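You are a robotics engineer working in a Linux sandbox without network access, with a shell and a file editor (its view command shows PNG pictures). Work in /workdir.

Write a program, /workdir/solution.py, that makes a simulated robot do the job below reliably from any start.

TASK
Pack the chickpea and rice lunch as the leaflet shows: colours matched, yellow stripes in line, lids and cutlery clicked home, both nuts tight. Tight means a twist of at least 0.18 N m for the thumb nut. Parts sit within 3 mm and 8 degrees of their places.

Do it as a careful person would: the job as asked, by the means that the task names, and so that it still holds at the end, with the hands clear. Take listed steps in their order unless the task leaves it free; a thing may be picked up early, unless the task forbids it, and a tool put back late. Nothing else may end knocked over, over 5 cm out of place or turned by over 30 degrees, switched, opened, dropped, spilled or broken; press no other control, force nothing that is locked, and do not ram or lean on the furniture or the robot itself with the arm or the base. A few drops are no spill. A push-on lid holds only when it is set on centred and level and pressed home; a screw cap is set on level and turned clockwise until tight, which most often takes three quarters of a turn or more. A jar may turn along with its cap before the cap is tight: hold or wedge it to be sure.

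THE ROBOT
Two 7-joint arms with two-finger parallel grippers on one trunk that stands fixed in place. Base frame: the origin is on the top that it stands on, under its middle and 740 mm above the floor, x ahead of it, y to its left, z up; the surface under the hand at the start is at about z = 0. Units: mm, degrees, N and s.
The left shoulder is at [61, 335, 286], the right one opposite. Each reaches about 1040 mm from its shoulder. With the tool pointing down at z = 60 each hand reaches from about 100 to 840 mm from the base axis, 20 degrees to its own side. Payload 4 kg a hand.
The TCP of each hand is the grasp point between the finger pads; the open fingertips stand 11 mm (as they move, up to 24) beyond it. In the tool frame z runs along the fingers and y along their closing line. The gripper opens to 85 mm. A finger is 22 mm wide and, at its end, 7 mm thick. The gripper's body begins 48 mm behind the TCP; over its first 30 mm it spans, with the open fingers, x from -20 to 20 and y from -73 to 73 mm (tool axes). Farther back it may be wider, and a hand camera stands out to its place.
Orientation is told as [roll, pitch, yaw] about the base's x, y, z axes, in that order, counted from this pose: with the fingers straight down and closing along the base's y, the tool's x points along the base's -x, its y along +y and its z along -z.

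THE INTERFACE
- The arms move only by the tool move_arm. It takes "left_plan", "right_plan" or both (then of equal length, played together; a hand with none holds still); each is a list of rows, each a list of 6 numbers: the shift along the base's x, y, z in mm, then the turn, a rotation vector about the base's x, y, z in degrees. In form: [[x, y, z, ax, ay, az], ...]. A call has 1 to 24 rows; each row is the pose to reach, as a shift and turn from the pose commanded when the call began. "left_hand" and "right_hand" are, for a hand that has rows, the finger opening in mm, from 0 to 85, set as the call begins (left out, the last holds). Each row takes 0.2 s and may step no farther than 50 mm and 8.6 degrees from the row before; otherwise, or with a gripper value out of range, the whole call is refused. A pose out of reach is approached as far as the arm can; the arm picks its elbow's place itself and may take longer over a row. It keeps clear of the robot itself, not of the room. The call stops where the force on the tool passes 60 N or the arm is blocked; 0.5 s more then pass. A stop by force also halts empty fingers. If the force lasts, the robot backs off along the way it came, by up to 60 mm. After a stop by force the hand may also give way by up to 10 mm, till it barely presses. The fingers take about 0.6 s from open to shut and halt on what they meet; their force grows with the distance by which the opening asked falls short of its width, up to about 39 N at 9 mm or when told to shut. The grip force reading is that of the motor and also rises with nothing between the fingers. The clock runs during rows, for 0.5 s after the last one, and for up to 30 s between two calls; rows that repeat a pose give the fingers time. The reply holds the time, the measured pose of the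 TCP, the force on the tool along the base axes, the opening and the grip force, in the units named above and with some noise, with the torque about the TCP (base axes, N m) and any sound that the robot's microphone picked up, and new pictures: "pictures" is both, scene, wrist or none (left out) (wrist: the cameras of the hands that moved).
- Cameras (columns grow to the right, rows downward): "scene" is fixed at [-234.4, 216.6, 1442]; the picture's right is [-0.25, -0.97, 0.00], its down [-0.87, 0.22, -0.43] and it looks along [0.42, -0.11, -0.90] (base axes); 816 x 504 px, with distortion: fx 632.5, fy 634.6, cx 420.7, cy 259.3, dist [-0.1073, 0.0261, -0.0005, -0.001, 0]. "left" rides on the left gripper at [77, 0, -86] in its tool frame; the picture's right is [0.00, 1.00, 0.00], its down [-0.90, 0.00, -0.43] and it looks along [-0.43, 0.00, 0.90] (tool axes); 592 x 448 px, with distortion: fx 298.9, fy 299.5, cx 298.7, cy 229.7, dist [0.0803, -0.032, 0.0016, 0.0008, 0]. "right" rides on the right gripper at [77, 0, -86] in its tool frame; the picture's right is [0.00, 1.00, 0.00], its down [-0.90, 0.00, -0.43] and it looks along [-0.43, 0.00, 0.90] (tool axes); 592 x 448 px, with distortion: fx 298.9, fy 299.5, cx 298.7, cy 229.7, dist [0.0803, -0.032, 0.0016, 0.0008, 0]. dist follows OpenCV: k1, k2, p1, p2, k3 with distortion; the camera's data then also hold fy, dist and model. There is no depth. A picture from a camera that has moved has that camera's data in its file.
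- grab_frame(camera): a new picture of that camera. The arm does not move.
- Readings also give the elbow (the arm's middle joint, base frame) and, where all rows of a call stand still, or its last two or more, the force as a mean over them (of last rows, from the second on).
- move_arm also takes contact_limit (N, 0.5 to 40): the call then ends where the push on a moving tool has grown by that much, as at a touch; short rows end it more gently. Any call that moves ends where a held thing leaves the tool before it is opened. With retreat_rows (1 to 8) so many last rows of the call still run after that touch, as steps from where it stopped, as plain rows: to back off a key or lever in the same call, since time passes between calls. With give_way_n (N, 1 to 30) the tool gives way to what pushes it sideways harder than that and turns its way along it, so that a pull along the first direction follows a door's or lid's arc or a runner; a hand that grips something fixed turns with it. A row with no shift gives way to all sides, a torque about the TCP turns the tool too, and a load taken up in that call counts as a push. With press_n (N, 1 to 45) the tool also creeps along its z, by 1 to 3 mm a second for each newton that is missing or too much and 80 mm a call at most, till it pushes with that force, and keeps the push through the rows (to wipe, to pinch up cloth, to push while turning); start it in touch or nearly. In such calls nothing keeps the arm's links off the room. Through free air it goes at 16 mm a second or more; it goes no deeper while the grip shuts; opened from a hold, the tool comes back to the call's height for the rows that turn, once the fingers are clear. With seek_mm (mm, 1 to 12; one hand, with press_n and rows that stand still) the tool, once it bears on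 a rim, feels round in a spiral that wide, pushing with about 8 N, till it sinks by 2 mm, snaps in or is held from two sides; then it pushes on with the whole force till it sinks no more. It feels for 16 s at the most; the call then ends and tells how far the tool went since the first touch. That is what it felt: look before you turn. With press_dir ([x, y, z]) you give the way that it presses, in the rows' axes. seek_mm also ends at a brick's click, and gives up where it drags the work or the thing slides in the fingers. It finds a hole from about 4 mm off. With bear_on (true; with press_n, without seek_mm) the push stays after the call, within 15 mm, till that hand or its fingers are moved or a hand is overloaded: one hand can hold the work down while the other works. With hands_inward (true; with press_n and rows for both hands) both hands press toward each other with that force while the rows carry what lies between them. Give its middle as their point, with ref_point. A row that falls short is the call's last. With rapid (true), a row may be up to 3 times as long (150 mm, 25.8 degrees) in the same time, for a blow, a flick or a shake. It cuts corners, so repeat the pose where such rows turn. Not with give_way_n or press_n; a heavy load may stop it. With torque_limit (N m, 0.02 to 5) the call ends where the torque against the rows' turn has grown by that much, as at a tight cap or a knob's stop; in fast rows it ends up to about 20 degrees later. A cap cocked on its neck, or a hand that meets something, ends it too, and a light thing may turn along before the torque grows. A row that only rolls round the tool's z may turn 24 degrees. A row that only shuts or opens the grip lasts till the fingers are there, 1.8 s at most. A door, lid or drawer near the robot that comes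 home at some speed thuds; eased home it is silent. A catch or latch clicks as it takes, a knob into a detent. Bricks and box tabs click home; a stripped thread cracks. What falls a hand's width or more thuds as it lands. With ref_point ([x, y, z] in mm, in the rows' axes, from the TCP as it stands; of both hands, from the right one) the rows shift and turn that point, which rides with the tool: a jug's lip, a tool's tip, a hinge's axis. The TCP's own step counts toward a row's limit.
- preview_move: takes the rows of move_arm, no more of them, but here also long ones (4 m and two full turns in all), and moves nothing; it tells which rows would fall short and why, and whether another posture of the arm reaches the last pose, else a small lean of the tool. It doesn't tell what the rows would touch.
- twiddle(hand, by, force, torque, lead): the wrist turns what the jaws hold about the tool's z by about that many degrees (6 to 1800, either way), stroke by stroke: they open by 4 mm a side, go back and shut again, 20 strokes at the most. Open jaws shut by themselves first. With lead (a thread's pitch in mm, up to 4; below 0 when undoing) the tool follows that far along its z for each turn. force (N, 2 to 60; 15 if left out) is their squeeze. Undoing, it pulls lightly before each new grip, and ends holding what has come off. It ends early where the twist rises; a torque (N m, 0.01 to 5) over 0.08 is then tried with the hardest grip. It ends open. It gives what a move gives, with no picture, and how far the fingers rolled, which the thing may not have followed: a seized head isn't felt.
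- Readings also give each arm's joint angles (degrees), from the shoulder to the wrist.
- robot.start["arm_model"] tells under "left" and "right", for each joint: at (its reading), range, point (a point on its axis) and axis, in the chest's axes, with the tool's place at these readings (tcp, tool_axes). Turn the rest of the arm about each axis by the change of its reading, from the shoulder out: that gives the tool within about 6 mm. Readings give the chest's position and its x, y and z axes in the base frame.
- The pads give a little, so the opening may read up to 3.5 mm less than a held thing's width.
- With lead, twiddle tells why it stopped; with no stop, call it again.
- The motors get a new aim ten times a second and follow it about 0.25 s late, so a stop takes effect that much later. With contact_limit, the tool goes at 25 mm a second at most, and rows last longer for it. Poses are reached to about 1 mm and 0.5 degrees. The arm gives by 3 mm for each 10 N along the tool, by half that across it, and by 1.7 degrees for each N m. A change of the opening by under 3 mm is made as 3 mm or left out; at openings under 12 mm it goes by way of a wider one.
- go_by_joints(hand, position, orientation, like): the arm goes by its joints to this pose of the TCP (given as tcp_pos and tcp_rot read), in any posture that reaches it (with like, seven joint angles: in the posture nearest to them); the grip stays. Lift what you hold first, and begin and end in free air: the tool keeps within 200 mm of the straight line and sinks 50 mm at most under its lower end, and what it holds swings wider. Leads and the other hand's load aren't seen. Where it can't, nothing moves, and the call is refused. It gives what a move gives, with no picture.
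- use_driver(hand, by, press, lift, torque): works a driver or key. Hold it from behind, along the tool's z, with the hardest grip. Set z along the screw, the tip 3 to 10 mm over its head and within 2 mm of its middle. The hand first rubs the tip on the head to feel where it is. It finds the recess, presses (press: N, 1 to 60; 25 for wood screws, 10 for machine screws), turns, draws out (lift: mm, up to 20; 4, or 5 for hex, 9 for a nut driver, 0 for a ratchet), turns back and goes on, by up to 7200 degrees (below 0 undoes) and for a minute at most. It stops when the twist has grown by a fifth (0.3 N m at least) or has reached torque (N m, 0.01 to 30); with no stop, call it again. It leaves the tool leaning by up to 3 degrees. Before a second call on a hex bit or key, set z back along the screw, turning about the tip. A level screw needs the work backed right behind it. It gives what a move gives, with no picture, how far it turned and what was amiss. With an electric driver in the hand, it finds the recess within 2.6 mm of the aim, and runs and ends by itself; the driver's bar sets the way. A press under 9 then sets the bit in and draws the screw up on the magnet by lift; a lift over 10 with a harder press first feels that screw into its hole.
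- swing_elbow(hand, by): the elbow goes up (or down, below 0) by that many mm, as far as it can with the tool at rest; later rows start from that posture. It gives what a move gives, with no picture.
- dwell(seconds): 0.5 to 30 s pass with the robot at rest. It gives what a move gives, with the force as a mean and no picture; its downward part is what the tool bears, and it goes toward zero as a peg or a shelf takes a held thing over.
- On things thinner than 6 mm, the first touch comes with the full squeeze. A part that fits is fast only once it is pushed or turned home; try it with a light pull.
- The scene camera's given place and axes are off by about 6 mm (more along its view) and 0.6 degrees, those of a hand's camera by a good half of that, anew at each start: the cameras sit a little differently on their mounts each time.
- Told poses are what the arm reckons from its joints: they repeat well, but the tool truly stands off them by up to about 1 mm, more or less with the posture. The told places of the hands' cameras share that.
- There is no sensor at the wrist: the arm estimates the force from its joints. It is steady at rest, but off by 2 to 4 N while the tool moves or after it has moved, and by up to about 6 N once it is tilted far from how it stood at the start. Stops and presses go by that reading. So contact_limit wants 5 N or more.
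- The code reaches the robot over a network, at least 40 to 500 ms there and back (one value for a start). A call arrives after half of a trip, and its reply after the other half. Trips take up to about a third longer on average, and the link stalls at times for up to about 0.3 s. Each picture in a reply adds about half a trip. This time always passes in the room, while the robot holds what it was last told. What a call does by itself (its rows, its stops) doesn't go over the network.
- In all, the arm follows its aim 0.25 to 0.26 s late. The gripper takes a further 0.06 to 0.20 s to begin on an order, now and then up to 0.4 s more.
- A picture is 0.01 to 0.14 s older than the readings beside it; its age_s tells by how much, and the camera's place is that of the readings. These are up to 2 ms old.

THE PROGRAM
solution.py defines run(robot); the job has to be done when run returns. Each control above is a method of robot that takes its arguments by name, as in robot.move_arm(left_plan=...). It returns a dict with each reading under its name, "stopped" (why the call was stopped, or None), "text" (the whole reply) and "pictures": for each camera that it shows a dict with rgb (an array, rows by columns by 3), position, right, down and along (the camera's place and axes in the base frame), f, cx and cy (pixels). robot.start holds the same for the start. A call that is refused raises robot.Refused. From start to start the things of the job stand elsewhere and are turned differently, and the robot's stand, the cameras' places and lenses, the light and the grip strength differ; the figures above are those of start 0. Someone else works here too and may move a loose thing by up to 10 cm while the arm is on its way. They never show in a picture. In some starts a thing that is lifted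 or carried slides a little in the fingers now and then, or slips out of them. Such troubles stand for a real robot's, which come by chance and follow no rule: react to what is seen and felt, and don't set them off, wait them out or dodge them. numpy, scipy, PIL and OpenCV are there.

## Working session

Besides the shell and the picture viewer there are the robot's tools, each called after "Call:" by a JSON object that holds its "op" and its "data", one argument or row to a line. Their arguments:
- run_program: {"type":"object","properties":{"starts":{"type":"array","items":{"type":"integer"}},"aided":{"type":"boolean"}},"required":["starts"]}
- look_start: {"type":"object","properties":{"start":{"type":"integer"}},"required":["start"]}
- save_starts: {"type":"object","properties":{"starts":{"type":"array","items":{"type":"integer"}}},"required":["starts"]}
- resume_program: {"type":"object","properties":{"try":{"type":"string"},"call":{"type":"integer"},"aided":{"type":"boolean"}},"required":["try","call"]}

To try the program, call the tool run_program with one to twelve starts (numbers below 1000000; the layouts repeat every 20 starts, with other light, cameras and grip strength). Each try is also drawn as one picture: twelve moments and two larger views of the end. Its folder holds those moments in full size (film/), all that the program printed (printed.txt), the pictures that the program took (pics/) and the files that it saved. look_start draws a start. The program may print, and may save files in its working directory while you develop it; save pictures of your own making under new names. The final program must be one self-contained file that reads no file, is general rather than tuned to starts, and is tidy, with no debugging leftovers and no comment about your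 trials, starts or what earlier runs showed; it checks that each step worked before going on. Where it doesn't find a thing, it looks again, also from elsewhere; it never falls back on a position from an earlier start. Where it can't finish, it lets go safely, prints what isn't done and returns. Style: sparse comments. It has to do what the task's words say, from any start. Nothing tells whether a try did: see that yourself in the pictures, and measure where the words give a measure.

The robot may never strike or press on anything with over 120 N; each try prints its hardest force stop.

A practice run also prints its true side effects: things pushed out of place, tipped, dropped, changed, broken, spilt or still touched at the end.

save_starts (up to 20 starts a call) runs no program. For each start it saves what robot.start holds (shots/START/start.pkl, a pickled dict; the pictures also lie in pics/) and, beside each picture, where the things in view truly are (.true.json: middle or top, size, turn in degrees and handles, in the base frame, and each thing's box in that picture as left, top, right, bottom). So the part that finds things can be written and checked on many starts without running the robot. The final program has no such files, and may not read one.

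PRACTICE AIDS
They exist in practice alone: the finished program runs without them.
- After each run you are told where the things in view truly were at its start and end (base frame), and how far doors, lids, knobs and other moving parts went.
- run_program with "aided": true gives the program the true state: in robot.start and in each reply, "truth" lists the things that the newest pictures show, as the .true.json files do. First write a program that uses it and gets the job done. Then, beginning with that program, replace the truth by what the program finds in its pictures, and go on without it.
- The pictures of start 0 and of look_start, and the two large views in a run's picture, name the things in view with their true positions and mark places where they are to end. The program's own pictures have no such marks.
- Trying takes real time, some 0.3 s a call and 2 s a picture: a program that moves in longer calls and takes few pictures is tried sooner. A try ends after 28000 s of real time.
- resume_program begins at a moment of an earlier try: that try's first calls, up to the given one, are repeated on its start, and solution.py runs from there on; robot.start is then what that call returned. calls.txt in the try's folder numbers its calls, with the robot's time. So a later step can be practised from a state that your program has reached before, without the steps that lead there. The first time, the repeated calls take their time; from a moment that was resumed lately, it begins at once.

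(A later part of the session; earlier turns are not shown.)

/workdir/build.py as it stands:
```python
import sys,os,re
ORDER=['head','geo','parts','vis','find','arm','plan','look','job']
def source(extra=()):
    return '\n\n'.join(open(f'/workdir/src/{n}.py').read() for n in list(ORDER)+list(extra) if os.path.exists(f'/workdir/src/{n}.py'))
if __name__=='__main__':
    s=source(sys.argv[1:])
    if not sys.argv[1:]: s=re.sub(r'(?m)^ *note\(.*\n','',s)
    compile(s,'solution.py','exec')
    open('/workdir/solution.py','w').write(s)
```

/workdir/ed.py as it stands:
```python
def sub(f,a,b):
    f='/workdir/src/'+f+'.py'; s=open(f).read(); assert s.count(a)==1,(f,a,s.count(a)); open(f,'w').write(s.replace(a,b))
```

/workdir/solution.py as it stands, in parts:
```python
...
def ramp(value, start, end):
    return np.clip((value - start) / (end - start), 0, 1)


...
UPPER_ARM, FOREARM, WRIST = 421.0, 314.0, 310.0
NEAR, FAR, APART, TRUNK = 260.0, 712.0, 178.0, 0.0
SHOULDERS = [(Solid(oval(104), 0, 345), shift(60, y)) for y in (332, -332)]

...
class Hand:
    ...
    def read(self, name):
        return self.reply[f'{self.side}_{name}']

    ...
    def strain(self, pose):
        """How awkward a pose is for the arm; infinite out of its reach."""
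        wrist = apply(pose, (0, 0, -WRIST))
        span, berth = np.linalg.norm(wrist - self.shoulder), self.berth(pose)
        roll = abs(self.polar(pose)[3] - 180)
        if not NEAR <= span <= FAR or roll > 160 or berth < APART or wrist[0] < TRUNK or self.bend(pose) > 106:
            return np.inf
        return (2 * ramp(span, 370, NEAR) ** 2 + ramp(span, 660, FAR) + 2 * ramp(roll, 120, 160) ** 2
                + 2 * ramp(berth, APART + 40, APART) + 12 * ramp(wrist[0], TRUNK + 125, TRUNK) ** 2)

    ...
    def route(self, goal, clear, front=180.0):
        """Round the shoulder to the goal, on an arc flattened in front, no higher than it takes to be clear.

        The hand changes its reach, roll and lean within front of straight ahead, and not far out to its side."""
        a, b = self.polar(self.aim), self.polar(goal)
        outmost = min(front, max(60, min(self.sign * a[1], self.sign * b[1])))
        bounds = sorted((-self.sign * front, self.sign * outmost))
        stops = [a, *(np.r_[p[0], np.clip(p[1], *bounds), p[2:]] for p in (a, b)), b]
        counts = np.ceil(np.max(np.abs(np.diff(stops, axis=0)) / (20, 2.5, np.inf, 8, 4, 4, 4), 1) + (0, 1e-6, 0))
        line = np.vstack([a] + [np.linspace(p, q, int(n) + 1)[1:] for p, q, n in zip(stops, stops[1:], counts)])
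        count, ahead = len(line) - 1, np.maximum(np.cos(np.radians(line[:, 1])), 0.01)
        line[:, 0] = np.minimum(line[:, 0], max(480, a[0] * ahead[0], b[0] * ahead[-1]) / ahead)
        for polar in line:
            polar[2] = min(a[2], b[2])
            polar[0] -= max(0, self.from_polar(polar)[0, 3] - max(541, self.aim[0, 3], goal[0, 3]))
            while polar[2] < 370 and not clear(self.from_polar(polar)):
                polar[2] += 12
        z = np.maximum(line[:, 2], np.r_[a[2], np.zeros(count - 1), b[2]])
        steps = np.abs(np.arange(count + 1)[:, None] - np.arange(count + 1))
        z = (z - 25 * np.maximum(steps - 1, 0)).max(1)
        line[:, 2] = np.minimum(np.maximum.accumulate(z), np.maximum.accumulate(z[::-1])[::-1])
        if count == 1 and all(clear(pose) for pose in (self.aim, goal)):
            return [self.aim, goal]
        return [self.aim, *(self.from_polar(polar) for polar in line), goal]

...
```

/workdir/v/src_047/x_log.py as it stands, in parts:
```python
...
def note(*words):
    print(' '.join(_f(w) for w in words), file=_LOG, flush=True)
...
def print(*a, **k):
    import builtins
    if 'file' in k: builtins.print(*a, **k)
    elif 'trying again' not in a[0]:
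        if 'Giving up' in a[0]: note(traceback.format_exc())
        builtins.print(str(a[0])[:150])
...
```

View /workdir/v/a.png

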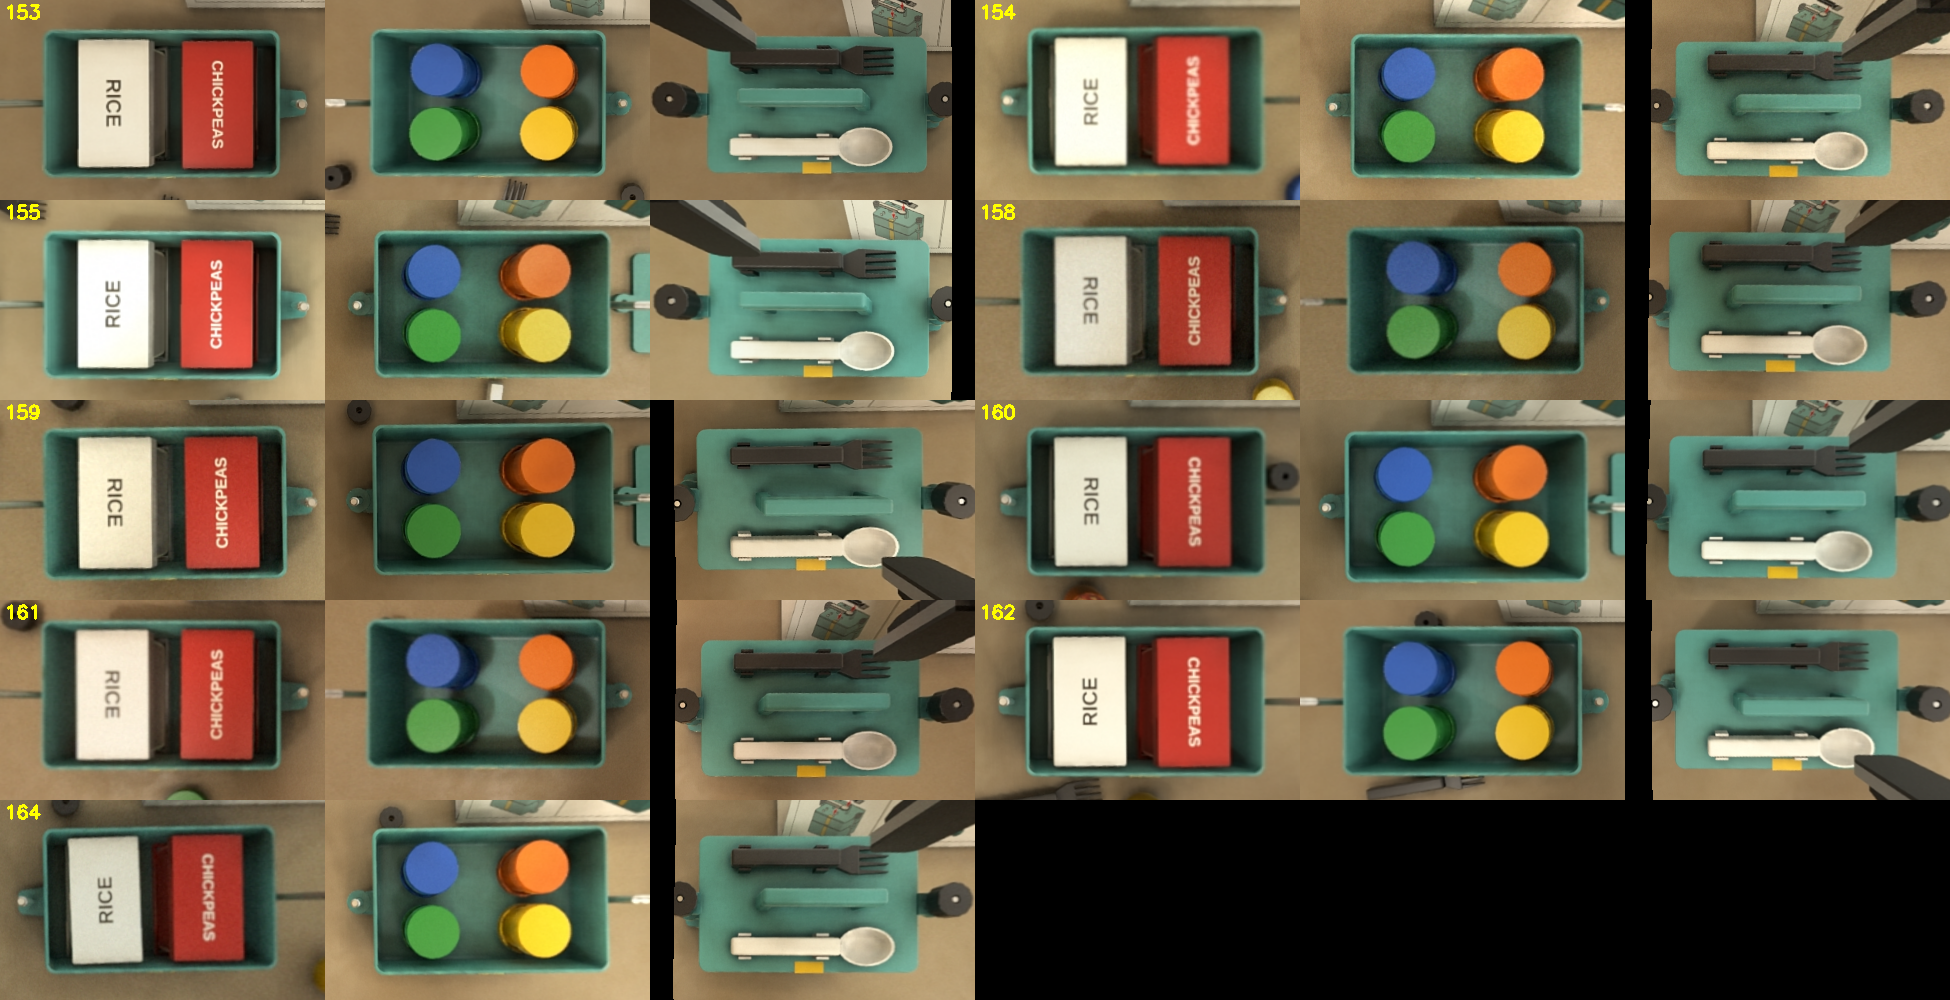

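View /workdir/runs/048_start159/film.png

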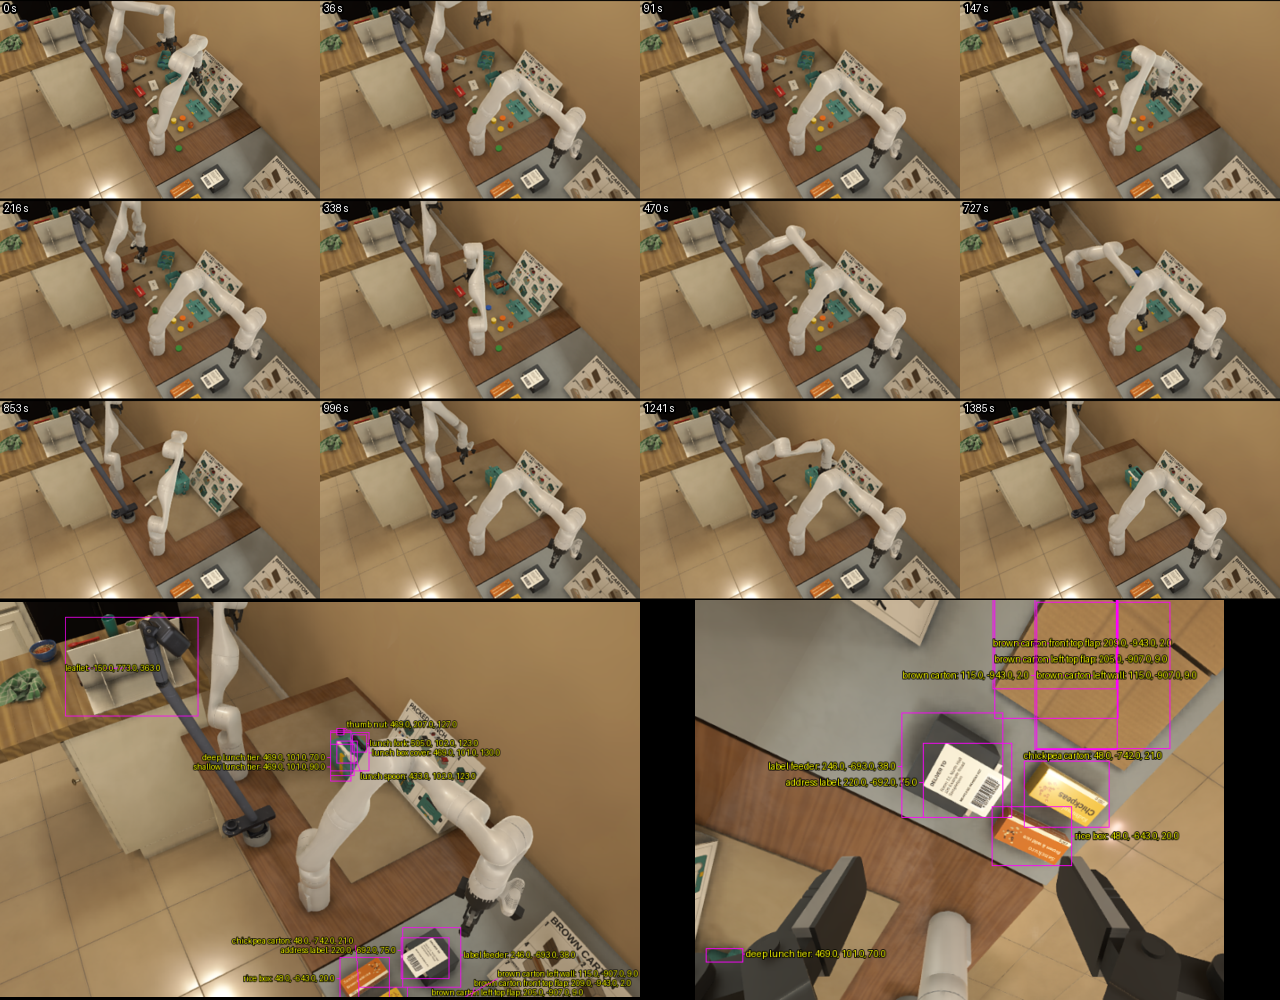

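```bash
cd /workdir; a=$(grep -n "^# -----" solution.py); echo "$a"; s=$(grep -n "^# -----" solution.py | sed -n 3p | cut -d: -f1); e=$(grep -n "^# -----" solution.py | sed -n 5p | cut -d: -f1); sed -n "${s},${e}p" solution.py
```

```text
14:# ---------------------------------------------------------------- geometry
230:# ---------------------------------------------------------------- the parts (origin: middle of the underside)
338:# ---------------------------------------------------------------- pictures
592:# ---------------------------------------------------------------- finding things
786:# ---------------------------------------------------------------- the arms
1052:# ---------------------------------------------------------------- grips and free room
1216:# ---------------------------------------------------------------- getting about and looking
1424:# ---------------------------------------------------------------- the job
# ---------------------------------------------------------------- pictures

CAMERA = shift(76.8, 0, -86.3) @ np.array([[0, -0.9026, -0.4305, 0], [1, 0, 0, 0], [0, -0.4305, 0.9026, 0], [0, 0, 0, 1]])
HUES = {'red': (-38, 22, 0.30), 'orange': (28, 69, 0.33), 'yellow': (71, 112, 0.36), 'green': (122, 172, 0.33),
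        'teal': (176, 218, 0.30), 'blue': (222, 268, 0.40)}


def ramp(value, start, end):
    return np.clip((value - start) / (end - start), 0, 1)


def tones(rgb):
    """Red over green, green over blue and brightness, as logarithms."""
    log = np.log(np.asarray(rgb, np.float32) + 6)
    return np.stack([log[..., 0] - log[..., 1], log[..., 1] - log[..., 2], log.mean(-1)], -1)


def likeness(tone, colour):
    """How much tones, taken relative to the mat's, look like the colour."""
    a, b, light = tone[..., 0], tone[..., 1], tone[..., 2]
    if colour in HUES:
        start, end, strength = HUES[colour]
        off = np.abs(wrap(np.degrees(np.arctan2(b, a)) - (start + end) / 2))
        return ramp(off - (end - start) / 2, 5, -5) * ramp(np.hypot(a, b), strength - 0.1, strength + 0.1)
    if colour == 'steel':
        return ramp(a, -0.25, -0.12) * ramp(light, -0.7, -0.4)
    if colour == 'cream':
        return ramp(light, 0.25, 0.45) * ramp(a, 0.15, 0.05)
    if colour == 'mat':
        return ramp(np.hypot(a, b), 0.11, 0.06) * ramp(np.abs(light + 0.2), 0.6, 0.45)
    if colour == 'wood':
        return ramp(a, 0.06, 0.12) * ramp(np.hypot(a - 0.15, b - 0.05), 0.25, 0.18)
    if colour == 'paper':
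        return ramp(np.hypot(a + 0.05, b + 0.1), 0.25, 0.18) * ramp(light, 0.15, 0.3)
    grey = ramp(np.hypot(a + 0.1, b + 0.16), 0.34, 0.2)
    if colour == 'white':
        return grey * ramp(light - 2.5 * np.clip(b, -0.15, 0.1), 0.15, 0.55)
    return grey * ramp(light + 1.5 * np.clip(b, -0.2, 0), -0.4, -0.7)


class View:
    """A picture of a hand's camera. The mount is the hand's own array, so calibration reaches earlier views."""

    def __init__(self, picture, tcp, gap, mount, mat):
        self.rgb = np.asarray(picture['rgb'], np.float32)
        self.focal = np.array([picture['f'], picture.get('fy', picture['f'])])
        self.centre = np.array([picture['cx'], picture['cy']])
        self.dist = np.asarray(picture.get('dist', np.zeros(5)), float)
        axes = np.stack([picture['right'], picture['down'], picture['along']], 1)
        self.tool = shift(*tcp)
        self.tool[:3, :3] = Rotation.from_matrix(axes @ CAMERA[:3, :3].T).as_matrix()
        self.gap, self.mount = int(round(gap)), mount
        self.mat = self.mat_tone(mat)
        self.masks, self.load = {}, []

    def mat_tone(self, usual):
        tone = tones(cv2.resize(self.rgb[:int(0.58 * len(self.rgb))], None, fx=0.2, fy=0.2,
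                                interpolation=cv2.INTER_AREA)).reshape(-1, 3)
        found = np.array(usual, float)
        for width in (0.05, 0.04, 0.04):
            near = np.hypot(*(tone[:, :2] - found[:2]).T) < width
            if near.mean() < 0.08:
                return np.array(usual, float)
            found = np.r_[np.median(tone[near, :2], 0), np.percentile(tone[near, 2], 60)]
        return found

    @property
    def pose(self):
        return self.tool @ CAMERA @ twist(self.mount[:3], self.mount[3:])

    def pixels(self, q):
        """Pixels of points given in the camera's frame."""
        depth = np.maximum(q[..., 2], 1.0)
        x, y = np.clip(q[..., 0] / depth, -1.5, 1.5), np.clip(q[..., 1] / depth, -1.5, 1.5)
        k1, k2, p1, p2, k3 = self.dist
        r = x * x + y * y
        gain = 1 + r * (k1 + r * (k2 + r * k3))
        return np.stack([x * gain + 2 * p1 * x * y + p2 * (r + 2 * x * x),
                         y * gain + 2 * p2 * x * y + p1 * (r + 2 * y * y)], -1) * self.focal + self.centre

    def project(self, points):
        return self.pixels(apply(inv(self.pose), points))

    def within(self, uv, border=3):
        size = np.array(self.rgb.shape[1::-1])
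        return ((uv > border) & (uv < size - 1 - border)).all(-1)

    def sample(self, uv, image=None):
        uv = np.asarray(uv, np.float32)
        flat = uv.reshape(-1, uv.shape[-2], 2)
        image = self.rgb if image is None else image
        out = cv2.remap(image, flat[..., 0], flat[..., 1], cv2.INTER_LINEAR, borderMode=cv2.BORDER_REPLICATE)
        return out.reshape(uv.shape[:-1] + image.shape[2:])

    def mask(self, colour):
        """An image of how much each pixel looks like the colour, or is clear of the hand."""
        if colour not in self.masks:
            if colour == 'clear':
                image = np.ones(self.rgb.shape[:2], np.float32)
                for solid in fingers(self.gap):
                    hull = cv2.convexHull(np.round(self.project(apply(self.tool, solid.skin()))).astype(np.int32))
                    cv2.fillConvexPoly(image, hull, 0)
                image = cv2.erode(image, np.ones((17, 17)))
            elif colour == 'grain':
                tone = tones(self.rgb) - self.mat
                down, across = np.gradient(cv2.GaussianBlur(tone[..., 2], (0, 0), 1))
                a, b, c = (cv2.GaussianBlur(k, (0, 0), 2.5) for k in (down * down, down * across, across * across))
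                speckle = np.sqrt(np.maximum((a + c) / 2 - np.hypot((a - c) / 2, b), 0))
                off = np.linalg.norm((cv2.blur(tone, (5, 5)) - (0.04, 0.07, -0.05)) * (1, 1, 0.4), axis=-1)
                image = ramp(speckle - np.median(speckle), 0.006, 0.016) * ramp(off, 0.2, 0.12)
            else:
                image = likeness(tones(cv2.GaussianBlur(self.rgb, (0, 0), 0.7)) - self.mat, colour)
            self.masks[colour] = np.uint8(255 * image + 0.5)
        return self.masks[colour] / np.float32(255)

    def clear(self, uv):
        return self.within(uv) * self.sample(uv, self.mask('clear'))

    def hidden(self, points, obstacles, grow=1.0):
        """Which points the hand, its load or the obstacles, pairs of a solid and its pose, hide."""
        eye = self.pose[:3, 3]
        rays = points - eye
        length = np.linalg.norm(rays, axis=1)
        out = np.zeros(len(points), bool)
        for solid, pose, margin in ([(s, self.tool, grow) for s in fingers(self.gap)]
                                    + [(s, p, 0.3) for s, p in [*obstacles, *self.load] if not s.hole]):
            to = apply(pose, solid.middle) - eye
            along = np.clip(rays @ to / length, 0, length)
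            near = ~out & (to @ to - 2 * along * (rays @ to) / length + along ** 2 < (solid.radius + margin + 1) ** 2)
            if near.any():
                out[near] = solid.hides(pose, points[near], eye, margin)
        return out


def balance(views):
    """Sets one camera's views to the mat's tone, the commonest in the middle of the table, and returns it."""
    middle = np.array([(x, y, MAT) for x in range(280, 560, 15) for y in range(-100, 500, 15)], float)
    spots = [(view, view.project(middle)[None]) for view in views]
    tone = np.vstack([tones(view.sample(uv, cv2.blur(view.rgb, (5, 5))))[view.clear(uv) > 0.5] for view, uv in spots])
    near = np.linalg.norm(tone[:, None, :2] - tone[:, :2], axis=-1) < 0.03
    usual = np.median(tone[near[near.sum(1).argmax()]], 0)
    for view in views:
        view.mat = view.mat_tone(usual)
    return np.median([view.mat for view in views], 0)


class Sighting:
    """The edges of a part that one view should show, and the edges that its picture does show near them."""

    def __init__(self, view, part, pose, obstacles=(), grow=1.0):
        self.view = view
        eye = apply(inv(pose), view.pose[:3, 3])
        found = []
        for solid in part.solids:
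            if solid.colour:
                points, tangents, outward, kinds = solid.edges(eye)
                world = apply(pose, points)
                keep = view.within(view.project(world))
                if keep.any():
                    others = [(s, pose) for s in part.solids if s is not solid and not (solid.hole and s.at is solid.at)]
                    keep[keep] = ~view.hidden(world[keep], others + list(obstacles), grow)
                found.append([f[keep] for f in (points, tangents, outward, kinds, np.full(len(keep), solid.colour, 'U6'))])
        self.points, self.tangents, self.outward, self.kinds, self.colours = (np.concatenate(f) for f in zip(*found))
        self.expected = len(self.points)
        self.foods = [c for c in part.looks if c not in (part.colour, 'grain')]

    def search(self, placed, reach):
        """Lists the likely edges across each model edge; placed takes the part into the camera's frame."""
        view = self.view
        self.start = view.pixels(apply(placed, self.points))
        along = view.pixels(apply(placed, self.points + 0.1 * self.tangents)) - self.start
        along /= np.linalg.norm(along, axis=1, keepdims=True) + 1e-12
        out = view.pixels(apply(placed, self.points + 0.1 * self.outward)) - self.start
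        self.normals = np.c_[along[:, 1], -along[:, 0]]
        self.normals *= np.where((self.normals * out).sum(1) < 0, -1, 1)[:, None]
        steps = np.arange(-reach - 2, reach + 2.1, 0.5)
        line = self.start[:, None] + steps[None, :, None] * self.normals[:, None]
        colour = sum(view.sample(line + k * along[:, None]) for k in (-1.2, 0, 1.2)) / 3
        tone = tones(colour) - view.mat
        food = np.max([np.zeros(tone.shape[:2])] + [likeness(tone, name) for name in self.foods], 0)
        like = food.copy()
        for name in set(self.colours):
            rows = self.colours == name
            like[rows] = np.maximum(like[rows], likeness(tone[rows], name))
        linear = (colour / 255) ** GAMMA
        slope = (linear[:, 5:-3] - linear[:, 3:-5]) + 0.5 * (linear[:, 6:-2] - linear[:, 2:-6])
        scale = np.maximum(linear[:, 6:-2], linear[:, 2:-6]).mean(-1) + 0.02
        rate = np.linalg.norm(slope, axis=-1)
        inside = np.maximum(like[:, :-8], like[:, 2:-6])
        outside = like[:, 8:]
        darker = ramp(-slope.sum(-1) / (rate + 1e-9), 0, 1)
        kinds = self.kinds[:, None]
        lip = np.maximum(inside * np.maximum(darker, 1 - outside), food[:, 8:] * (1 - food[:, :-8]))
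        match = np.where(kinds == LIP, lip, inside * np.where(kinds == CREASE, darker, 1 - 0.6 * outside))
        contrast = rate / scale
        merit = contrast ** 2 / (contrast ** 2 + 0.2 ** 2) * (0.08 + 0.92 * match)
        peak = (rate[:, 1:-1] >= rate[:, :-2]) & (rate[:, 1:-1] > rate[:, 2:])
        merit = merit[:, 1:-1] * peak * (0.4 + 0.6 * rate[:, 1:-1] / (rate.max(1, keepdims=True) + 1e-9))
        best = np.argsort(-merit, 1)[:, :4]
        a, b, c = (np.take_along_axis(rate, best + k, 1) for k in range(3))
        self.offsets = steps[5:-5][best] + 0.5 * np.clip(0.5 * (a - c) / np.minimum(a - 2 * b + c, -1e-9), -0.5, 0.5)
        self.merits = np.take_along_axis(merit, best, 1)

    def travel(self, placed):
        return ((self.view.pixels(apply(placed, self.points)) - self.start) * self.normals).sum(1)

    def pull(self, travel, blur):
        """For each edge point, how far the picture's edge lies from it and how much that counts."""
        miss = self.offsets - travel[:, None]
        weight = self.merits * np.exp(-0.5 * (miss / blur) ** 2)
        total = weight.sum(1)
        return (weight * miss).sum(1) / (total + 1e-9), total / (total + 0.25) * np.where(self.kinds == FOOT, 0.5, 1)

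    def support(self, placed):
        miss = self.offsets - self.travel(placed)[:, None]
        return (np.minimum(self.merits / 0.5, 1) * np.exp(-0.5 * miss ** 2)).max(1)


GAMMA = 1.5


def align(look, place, spread, stages):
    """Fits parameters, whose prior is 0 +- spread, so that model edges meet the pictures' edges.

    look(x) gives the sightings, place(x) for each of them the part's pose in the camera's frame.
    Returns the parameters, the mean support of the edge points and their number."""
    x, spread = np.zeros(len(spread)), np.asarray(spread, float)
    for blur in stages:
        sightings = look(x)
        used = [k for k, s in enumerate(sightings) if s.expected]
        if not used:
            return x, 0.0, 0
        placed = place(x)
        for k in used:
            sightings[k].search(placed[k], np.ceil(2.2 * blur + 1))

        def travels(at):
            poses = place(at)
            return [sightings[k].travel(poses[k]) for k in used]

        origin, base = x.copy(), travels(x)
        slopes = np.stack([np.concatenate(travels(x + 0.01 * e)) - np.concatenate(base) for e in np.eye(len(x))], 1) / 0.01
        cuts = np.cumsum([len(b) for b in base])[:-1]
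        for _ in range(8):
            now = np.split(np.concatenate(base) + slopes @ (x - origin), cuts)
            miss, weight = (np.concatenate(v) for v in zip(*(sightings[k].pull(t, blur) for k, t in zip(used, now))))
            weight = weight / max(blur, 1.2) ** 2
            stiffness = slopes.T * weight @ slopes + np.diag(spread ** -2)
            x = x + np.linalg.solve(stiffness, slopes.T @ (weight * miss) - x / spread ** 2)
    placed = place(x)
    support = np.concatenate([sightings[k].support(placed[k]) for k in used])
    return x, support.mean(), len(support)


# ---------------------------------------------------------------- finding things

CELL = 2.0
TABLE = (20.0, 720.0, -560.0, 820.0)
FLAT = (8, 8, 0.05, 0.03, 0.03, 8)
FREE = (8, 8, 4, 8, 8, 8)


class Chart:
    """A top-down map, drawn from several views."""

    def __init__(self, views, bounds=TABLE):
        self.views, self.corner = views, np.array(bounds[::2])
        self.x, self.y = np.meshgrid(np.arange(*bounds[:2], CELL), np.arange(*bounds[2:], CELL), indexing='ij')
        self.layers = {}

    def layer(self, z):
        """For each view, the cells' pixels at this height and how much they count."""
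        if z not in self.layers:
            self.layers = dict(list(self.layers.items())[-1:])
            points = np.stack([self.x, self.y, np.full_like(self.x, z)], -1)
            self.layers[z] = []
            for view in self.views:
                uv = view.project(points).astype(np.float32)
                sight = view.pose[:3, 3] - points
                steep = sight[..., 2] / np.linalg.norm(sight, axis=-1)
                self.layers[z].append((uv, (view.clear(uv) * steep ** 4).astype(np.float16)))
        return self.layers[z]

    def map(self, colours, levels):
        """Where the views show one of the colours at all these heights."""
        total, weights = np.zeros(self.x.shape, np.float32), np.full(self.x.shape, 1e-3, np.float32)
        for view, *layers in zip(self.views, *(self.layer(z) for z in levels)):
            image = np.minimum(sum(view.mask(c) for c in colours), 1)
            weight = np.min([np.float32(weight) for _, weight in layers], 0)
            total += weight * np.min([view.sample(uv, image) for uv, _ in layers], 0)
            weights += weight
        return total / weights

    def cells(self, points):
        index = np.round((np.asarray(points)[..., :2] - self.corner) / CELL).astype(int)
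        return tuple(np.moveaxis(np.clip(index, 0, np.array(self.x.shape) - 1), -1, 0))

    def footprint(self, part, pose, grow=0.0):
        image = np.zeros(self.x.shape, np.uint8)
        hull = cv2.convexHull(np.stack(self.cells(apply(pose, part.skin))[::-1], 1).astype(np.int32))
        cv2.fillConvexPoly(image, hull, 1)
        if grow:
            cv2.polylines(image, [hull], True, 1, int(2 * grow / CELL))
        return image > 0

    def candidates(self, part, taken, level=MAT, count=4):
        """Poses on this level where the map looks most like the part."""
        levels = [level + part.height - 4] + [level + 3] * (part.height > 20 and part.looks != ('grain',))
        image = self.map(part.looks, levels) * ~taken
        half = int(part.radius / CELL) + 7
        yaws = np.arange(0, 180 if part.colour == 'teal' else max(part.period, 1), 600 / max(part.radius, 60))
        scores = []
        for yaw in yaws:
            shape = np.zeros((2 * half + 1, 2 * half + 1), np.uint8)
            for solid in part.solids:
                corners = apply(turn(z=yaw), solid.skin(3))[:, 1::-1] / CELL + half
                cv2.fillConvexPoly(shape, cv2.convexHull(np.round(16 * corners).astype(np.int32)), 1, shift=4)
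            band = cv2.dilate(shape, cv2.getStructuringElement(cv2.MORPH_ELLIPSE, (9, 9))) - shape
            scores.append(cv2.filter2D(image, -1, shape / shape.sum() - band / band.sum(), borderType=cv2.BORDER_CONSTANT))
        scores = np.array(scores)
        best, found = scores.max(0), []
        while len(found) < count and best.max() > 0.15:
            cell = np.unravel_index(best.argmax(), best.shape)
            pose = shift(self.x[cell], self.y[cell], level) @ turn(z=yaws[scores[:, cell[0], cell[1]].argmax()])
            found.append((best[cell], pose))
            best[np.hypot(self.x - pose[0, 3], self.y - pose[1, 3]) < max(0.8 * part.radius, 25)] = 0
        return found


def fit(part, views, guess, spread, stages, obstacles=()):
    """The part's pose that suits the views best, and how well the pictures bear it out."""
    middle = shift(z=part.height / 2)
    cameras = [inv(v.pose) for v in views]

    def pose(x):
        return guess @ middle @ twist(x[:3], x[3:]) @ inv(middle)

    x, support, count = align(lambda x: [Sighting(v, part, pose(x), obstacles) for v in views],
                              lambda x: [c @ pose(x) for c in cameras], spread, stages)
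    return pose(x), support * ramp(count, 0, 15)


def shown(view, part, pose, obstacles):
    """The share of the part that the view can show."""
    points = apply(pose, part.skin[::max(1, len(part.skin) // 24)])
    return np.mean(view.within(view.project(points)) & ~view.hidden(points, obstacles, 3))


def best_views(views, part, pose, obstacles, count=3):
    """The views of one hand that show most of the part."""
    merits = [shown(view, part, pose, obstacles) ** 2 / distance(view.pose, pose) for view in views]
    order = np.argsort(merits)[::-1]
    first = views[order[0]]
    return [views[k] for k in order if views[k].mount is first.mount and merits[k] >= 0.5 * merits[order[0]]][:count]


def marks(part, views, pose):
    """How well the coloured marks on a tier or the cover agree with the pose."""
    total = 0.0
    for solid in part.solids:
        if solid.colour not in (None, 'teal'):
            top = np.c_[solid.points - 1.3 * solid.normals, np.full(len(solid.points), solid.high)]
            points = apply(pose @ solid.at, top)
            total += sum(v.sample(v.project(points)[None], v.mask(solid.colour)).mean() for v in views)
    return total


def flipped(part, view):
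    """1 if the view shows a hollow face where a plain one should be or the reverse, -1 if not, 0 if it cannot tell."""
    solid = part.solids[0]
    eye = apply(inv(part.pose @ solid.at), view.pose[:3, 3])
    face = solid.high if eye[2] > solid.low else solid.low
    spokes = solid.points[:, None] - solid.normals[:, None] * np.arange(1.5, 9)[:, None]
    uv = view.project(apply(part.pose @ solid.at, np.insert(spokes, 2, face, axis=2)))
    if abs(eye[2] - face) < 0.5 * np.linalg.norm(eye) or view.clear(uv).mean() < 0.9:
        return 0
    shades = np.log(view.sample(uv, cv2.GaussianBlur(view.rgb, (0, 0), 0.7)) + 40)
    hollow = np.median(np.ptp(shades, axis=1).max(-1)) > 0.22
    return 1 if hollow != ((face == solid.high) == (solid.wall > 0)) else -1


def spot(chart, part, obstacles, taken, levels, leans=(0,)):
    """The poses of the part that the chart's views bear out, each with its merit."""
    offers, top = [offer for level in levels for offer in chart.candidates(part, taken, level)], shift(z=part.height)
    for (score, guess), lean in product(offers, leans):
        views = best_views(chart.views, part, guess, obstacles)
        if lean:
            guess = fit(part, views, guess @ top @ turn(x=lean) @ inv(top), FREE, (8, 6), obstacles)[0]
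        if part.colour == 'teal':
            pose = fit(part, views, guess, FLAT, (6, 3), obstacles)[0]
            pose = max((pose, pose @ turn(z=180)), key=lambda p: marks(part, views, p))
            pose, support = fit(part, views, pose, FLAT, (3, 1.5), obstacles)
            support += 0.2
        else:
            pose, support = fit(part, views, guess, FREE, (4, 2, 1), obstacles)
        core = apply(pose, [(0, 0, part.height), (0, 0, 0.65 * part.height)])
        buried = any(solid.clearance(at, core).min() < -4 for solid, at in obstacles)
        if support > 0.45 and support + score > 0.85 and not buried:
            yield support + 0.3 * score - 0.05 * part.tipped, part, pose


def search(chart, wanted, known, taken, levels=(MAT,)):
    """Gives poses to those wanted parts that the chart's views show on these levels; the surest go first."""
    obstacles = [(s, p.pose) for p in known for s in p.solids[:1]]
    taken = taken.copy()
    for part in known:
        taken |= chart.footprint(part, part.pose) & (MAT in levels)
    offers = [(*offer, part) for part in wanted
              for lie in (np.eye(4), *(() if part.last is None else LIES.get(part.kind, ())))
              for offer in spot(chart, copy.copy(part).lay(lie), obstacles, taken, levels)]
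    for _, model, pose, part in sorted(offers, key=lambda offer: -offer[0]):
        shape = chart.footprint(model, pose)
        if part.pose is None and taken[shape].mean() < 0.3:
            part.lay(model.lie).pose = pose
            taken |= shape


class Ground:
    """The mat, the bare table up to its edge and the leaflet with the wall behind it, as the first survey shows them."""

    def __init__(self, chart):
        self.chart = Chart([])
        self.bare = cv2.medianBlur(chart.map(('wood',), (MAT,)), 5) > 0.6
        self.backdrop, self.beyond = [], np.zeros(chart.x.shape, bool)
        paper = cv2.morphologyEx(np.uint8(chart.map(('paper',), (MAT,)) > 0.4), cv2.MORPH_CLOSE, np.ones((5, 5)))
        count, labels, stats, _ = cv2.connectedComponentsWithStats(paper)
        widest = 1 + stats[1:, cv2.CC_STAT_WIDTH].argmax() if count > 1 else 0
        if widest and stats[widest, cv2.CC_STAT_WIDTH] * CELL > 250:
            sheet = labels == widest
            foot = np.percentile(np.where(sheet, chart.x, np.inf).min(0)[sheet.any(0)], 30)
            edge = chart.y[sheet & (np.abs(chart.x - foot - 6) < 7)]
            left, right = edge.max(), min(edge.min(), edge.max() - 420)
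            profile = [(foot, 0), (foot + 200, 0), (foot + 200, 290), (foot + 90, 290)]
            self.backdrop = [(Solid(profile, -left, -right, at=turn(x=90)), np.eye(4)),
                             (block(0, 300, -1200, 1200, 0, 900), shift(foot + 192))]
            self.beyond = (chart.x > foot) & (chart.y < left + 0.5 * (chart.x - foot))
        gap = (chart.y < -400) & (self.bare.mean(0) < 0.03)
        self.beyond |= chart.y <= chart.y[gap].max(initial=-np.inf)
        patches = cv2.morphologyEx(np.uint8(chart.map(('mat',), (MAT,)) > 0.4), cv2.MORPH_OPEN, np.ones((9, 9)))
        _, labels, stats, _ = cv2.connectedComponentsWithStats(patches)
        for k in np.argsort(stats[1:, cv2.CC_STAT_AREA])[-1:]:
            patches = cv2.fillConvexPoly(0 * patches, cv2.convexHull(cv2.findNonZero(np.uint8(labels == k + 1))), 1)
        self.mat = (patches > 0) & ~self.bare & ~self.beyond

    def level(self, points):
        return np.where(self.bare[self.chart.cells(points)], 0, MAT)


# ---------------------------------------------------------------- the arms
```

```bash
cd /workdir; python3 - <<'EOF'
from ed import sub
sub('vis', '''GAMMA = 1.5


def align''', '''def align''')
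sub('vis', '''        'teal': (176, 218, 0.30), 'blue': (222, 268, 0.40)}
''', '''        'teal': (176, 218, 0.30), 'blue': (222, 268, 0.40)}
GAMMA = 1.5
''')
sub('arm', '''NEAR, FAR, APART, TRUNK = 260.0, 712.0, 178.0, 0.0
''', '''# The wrist's limits: from its own shoulder, from the other arm, to the rear, and ahead of the shoulder in passing.
NEAR, FAR, APART, REAR, AHEAD = 260.0, 712.0, 178.0, 0.0, 480.0
''')
sub('arm', 'wrist[0] < TRUNK', 'wrist[0] < REAR')
sub('arm', 'ramp(wrist[0], TRUNK + 125, TRUNK)', 'ramp(wrist[0], REAR + 125, REAR)')
sub('arm', 'max(480, a[0]', 'max(AHEAD, a[0]')
sub('arm', 'max(541, self.aim', 'max(self.shoulder[0] + AHEAD, self.aim')
EOF
python3 build.py; diff solution.py v/sol_047.py; grep -c "note(\|TRUNK" solution.py; awk 'length>125' solution.py | wc -l; python3 -c "
import ast,builtins
src=open('solution.py').read(); ns={}; exec(compile(src,'s','exec'),ns)
t=ast.parse(src); loads={n.id for n in ast.walk(t) if isinstance(n,ast.Name) and isinstance(n.ctx,ast.Load)}
stores={n.id for n in ast.walk(t) if isinstance(n,ast.Name) and not isinstance(n.ctx,ast.Load)}|{n.arg for n in ast.walk(t) if isinstance(n,ast.arg)}|{n.name for n in ast.walk(t) if isinstance(n,(ast.FunctionDef,ast.ExceptHandler))}
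print('undefined',loads-stores-set(ns)-set(dir(builtins))); print('unused globals',[k for k in ns if k not in loads and not k.startswith('__')])
"; grep -n "open(\|pickle\|truth\|\.json" solution.py; cp solution.py v/sol_049.py; rm -rf v/src_049; cp -r src v/src_049
```

```text
343d342
< GAMMA = 1.5
556a556,558
> GAMMA = 1.5
> 
> 
788,789c790
< # The wrist's limits: from its own shoulder, from the other arm, to the rear, and ahead of the shoulder in passing.
< NEAR, FAR, APART, REAR, AHEAD = 260.0, 712.0, 178.0, 0.0, 480.0
---
> NEAR, FAR, APART, TRUNK = 260.0, 712.0, 178.0, 0.0
905c906
<         if not NEAR <= span <= FAR or roll > 160 or berth < APART or wrist[0] < REAR or self.bend(pose) > 106:
---
>         if not NEAR <= span <= FAR or roll > 160 or berth < APART or wrist[0] < TRUNK or self.bend(pose) > 106:
908c909
<                 + 2 * ramp(berth, APART + 40, APART) + 12 * ramp(wrist[0], REAR + 125, REAR) ** 2)
---
>                 + 2 * ramp(berth, APART + 40, APART) + 12 * ramp(wrist[0], TRUNK + 125, TRUNK) ** 2)
926c927
<         line[:, 0] = np.minimum(line[:, 0], max(AHEAD, a[0] * ahead[0], b[0] * ahead[-1]) / ahead)
---
>         line[:, 0] = np.minimum(line[:, 0], max(480, a[0] * ahead[0], b[0] * ahead[-1]) / ahead)
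929c930
<             polar[0] -= max(0, self.from_polar(polar)[0, 3] - max(self.shoulder[0] + AHEAD, self.aim[0, 3], goal[0, 3]))
---
>             polar[0] -= max(0, self.from_polar(polar)[0, 3] - max(541, self.aim[0, 3], goal[0, 3]))
0
0
undefined set()
unused globals ['run']
```

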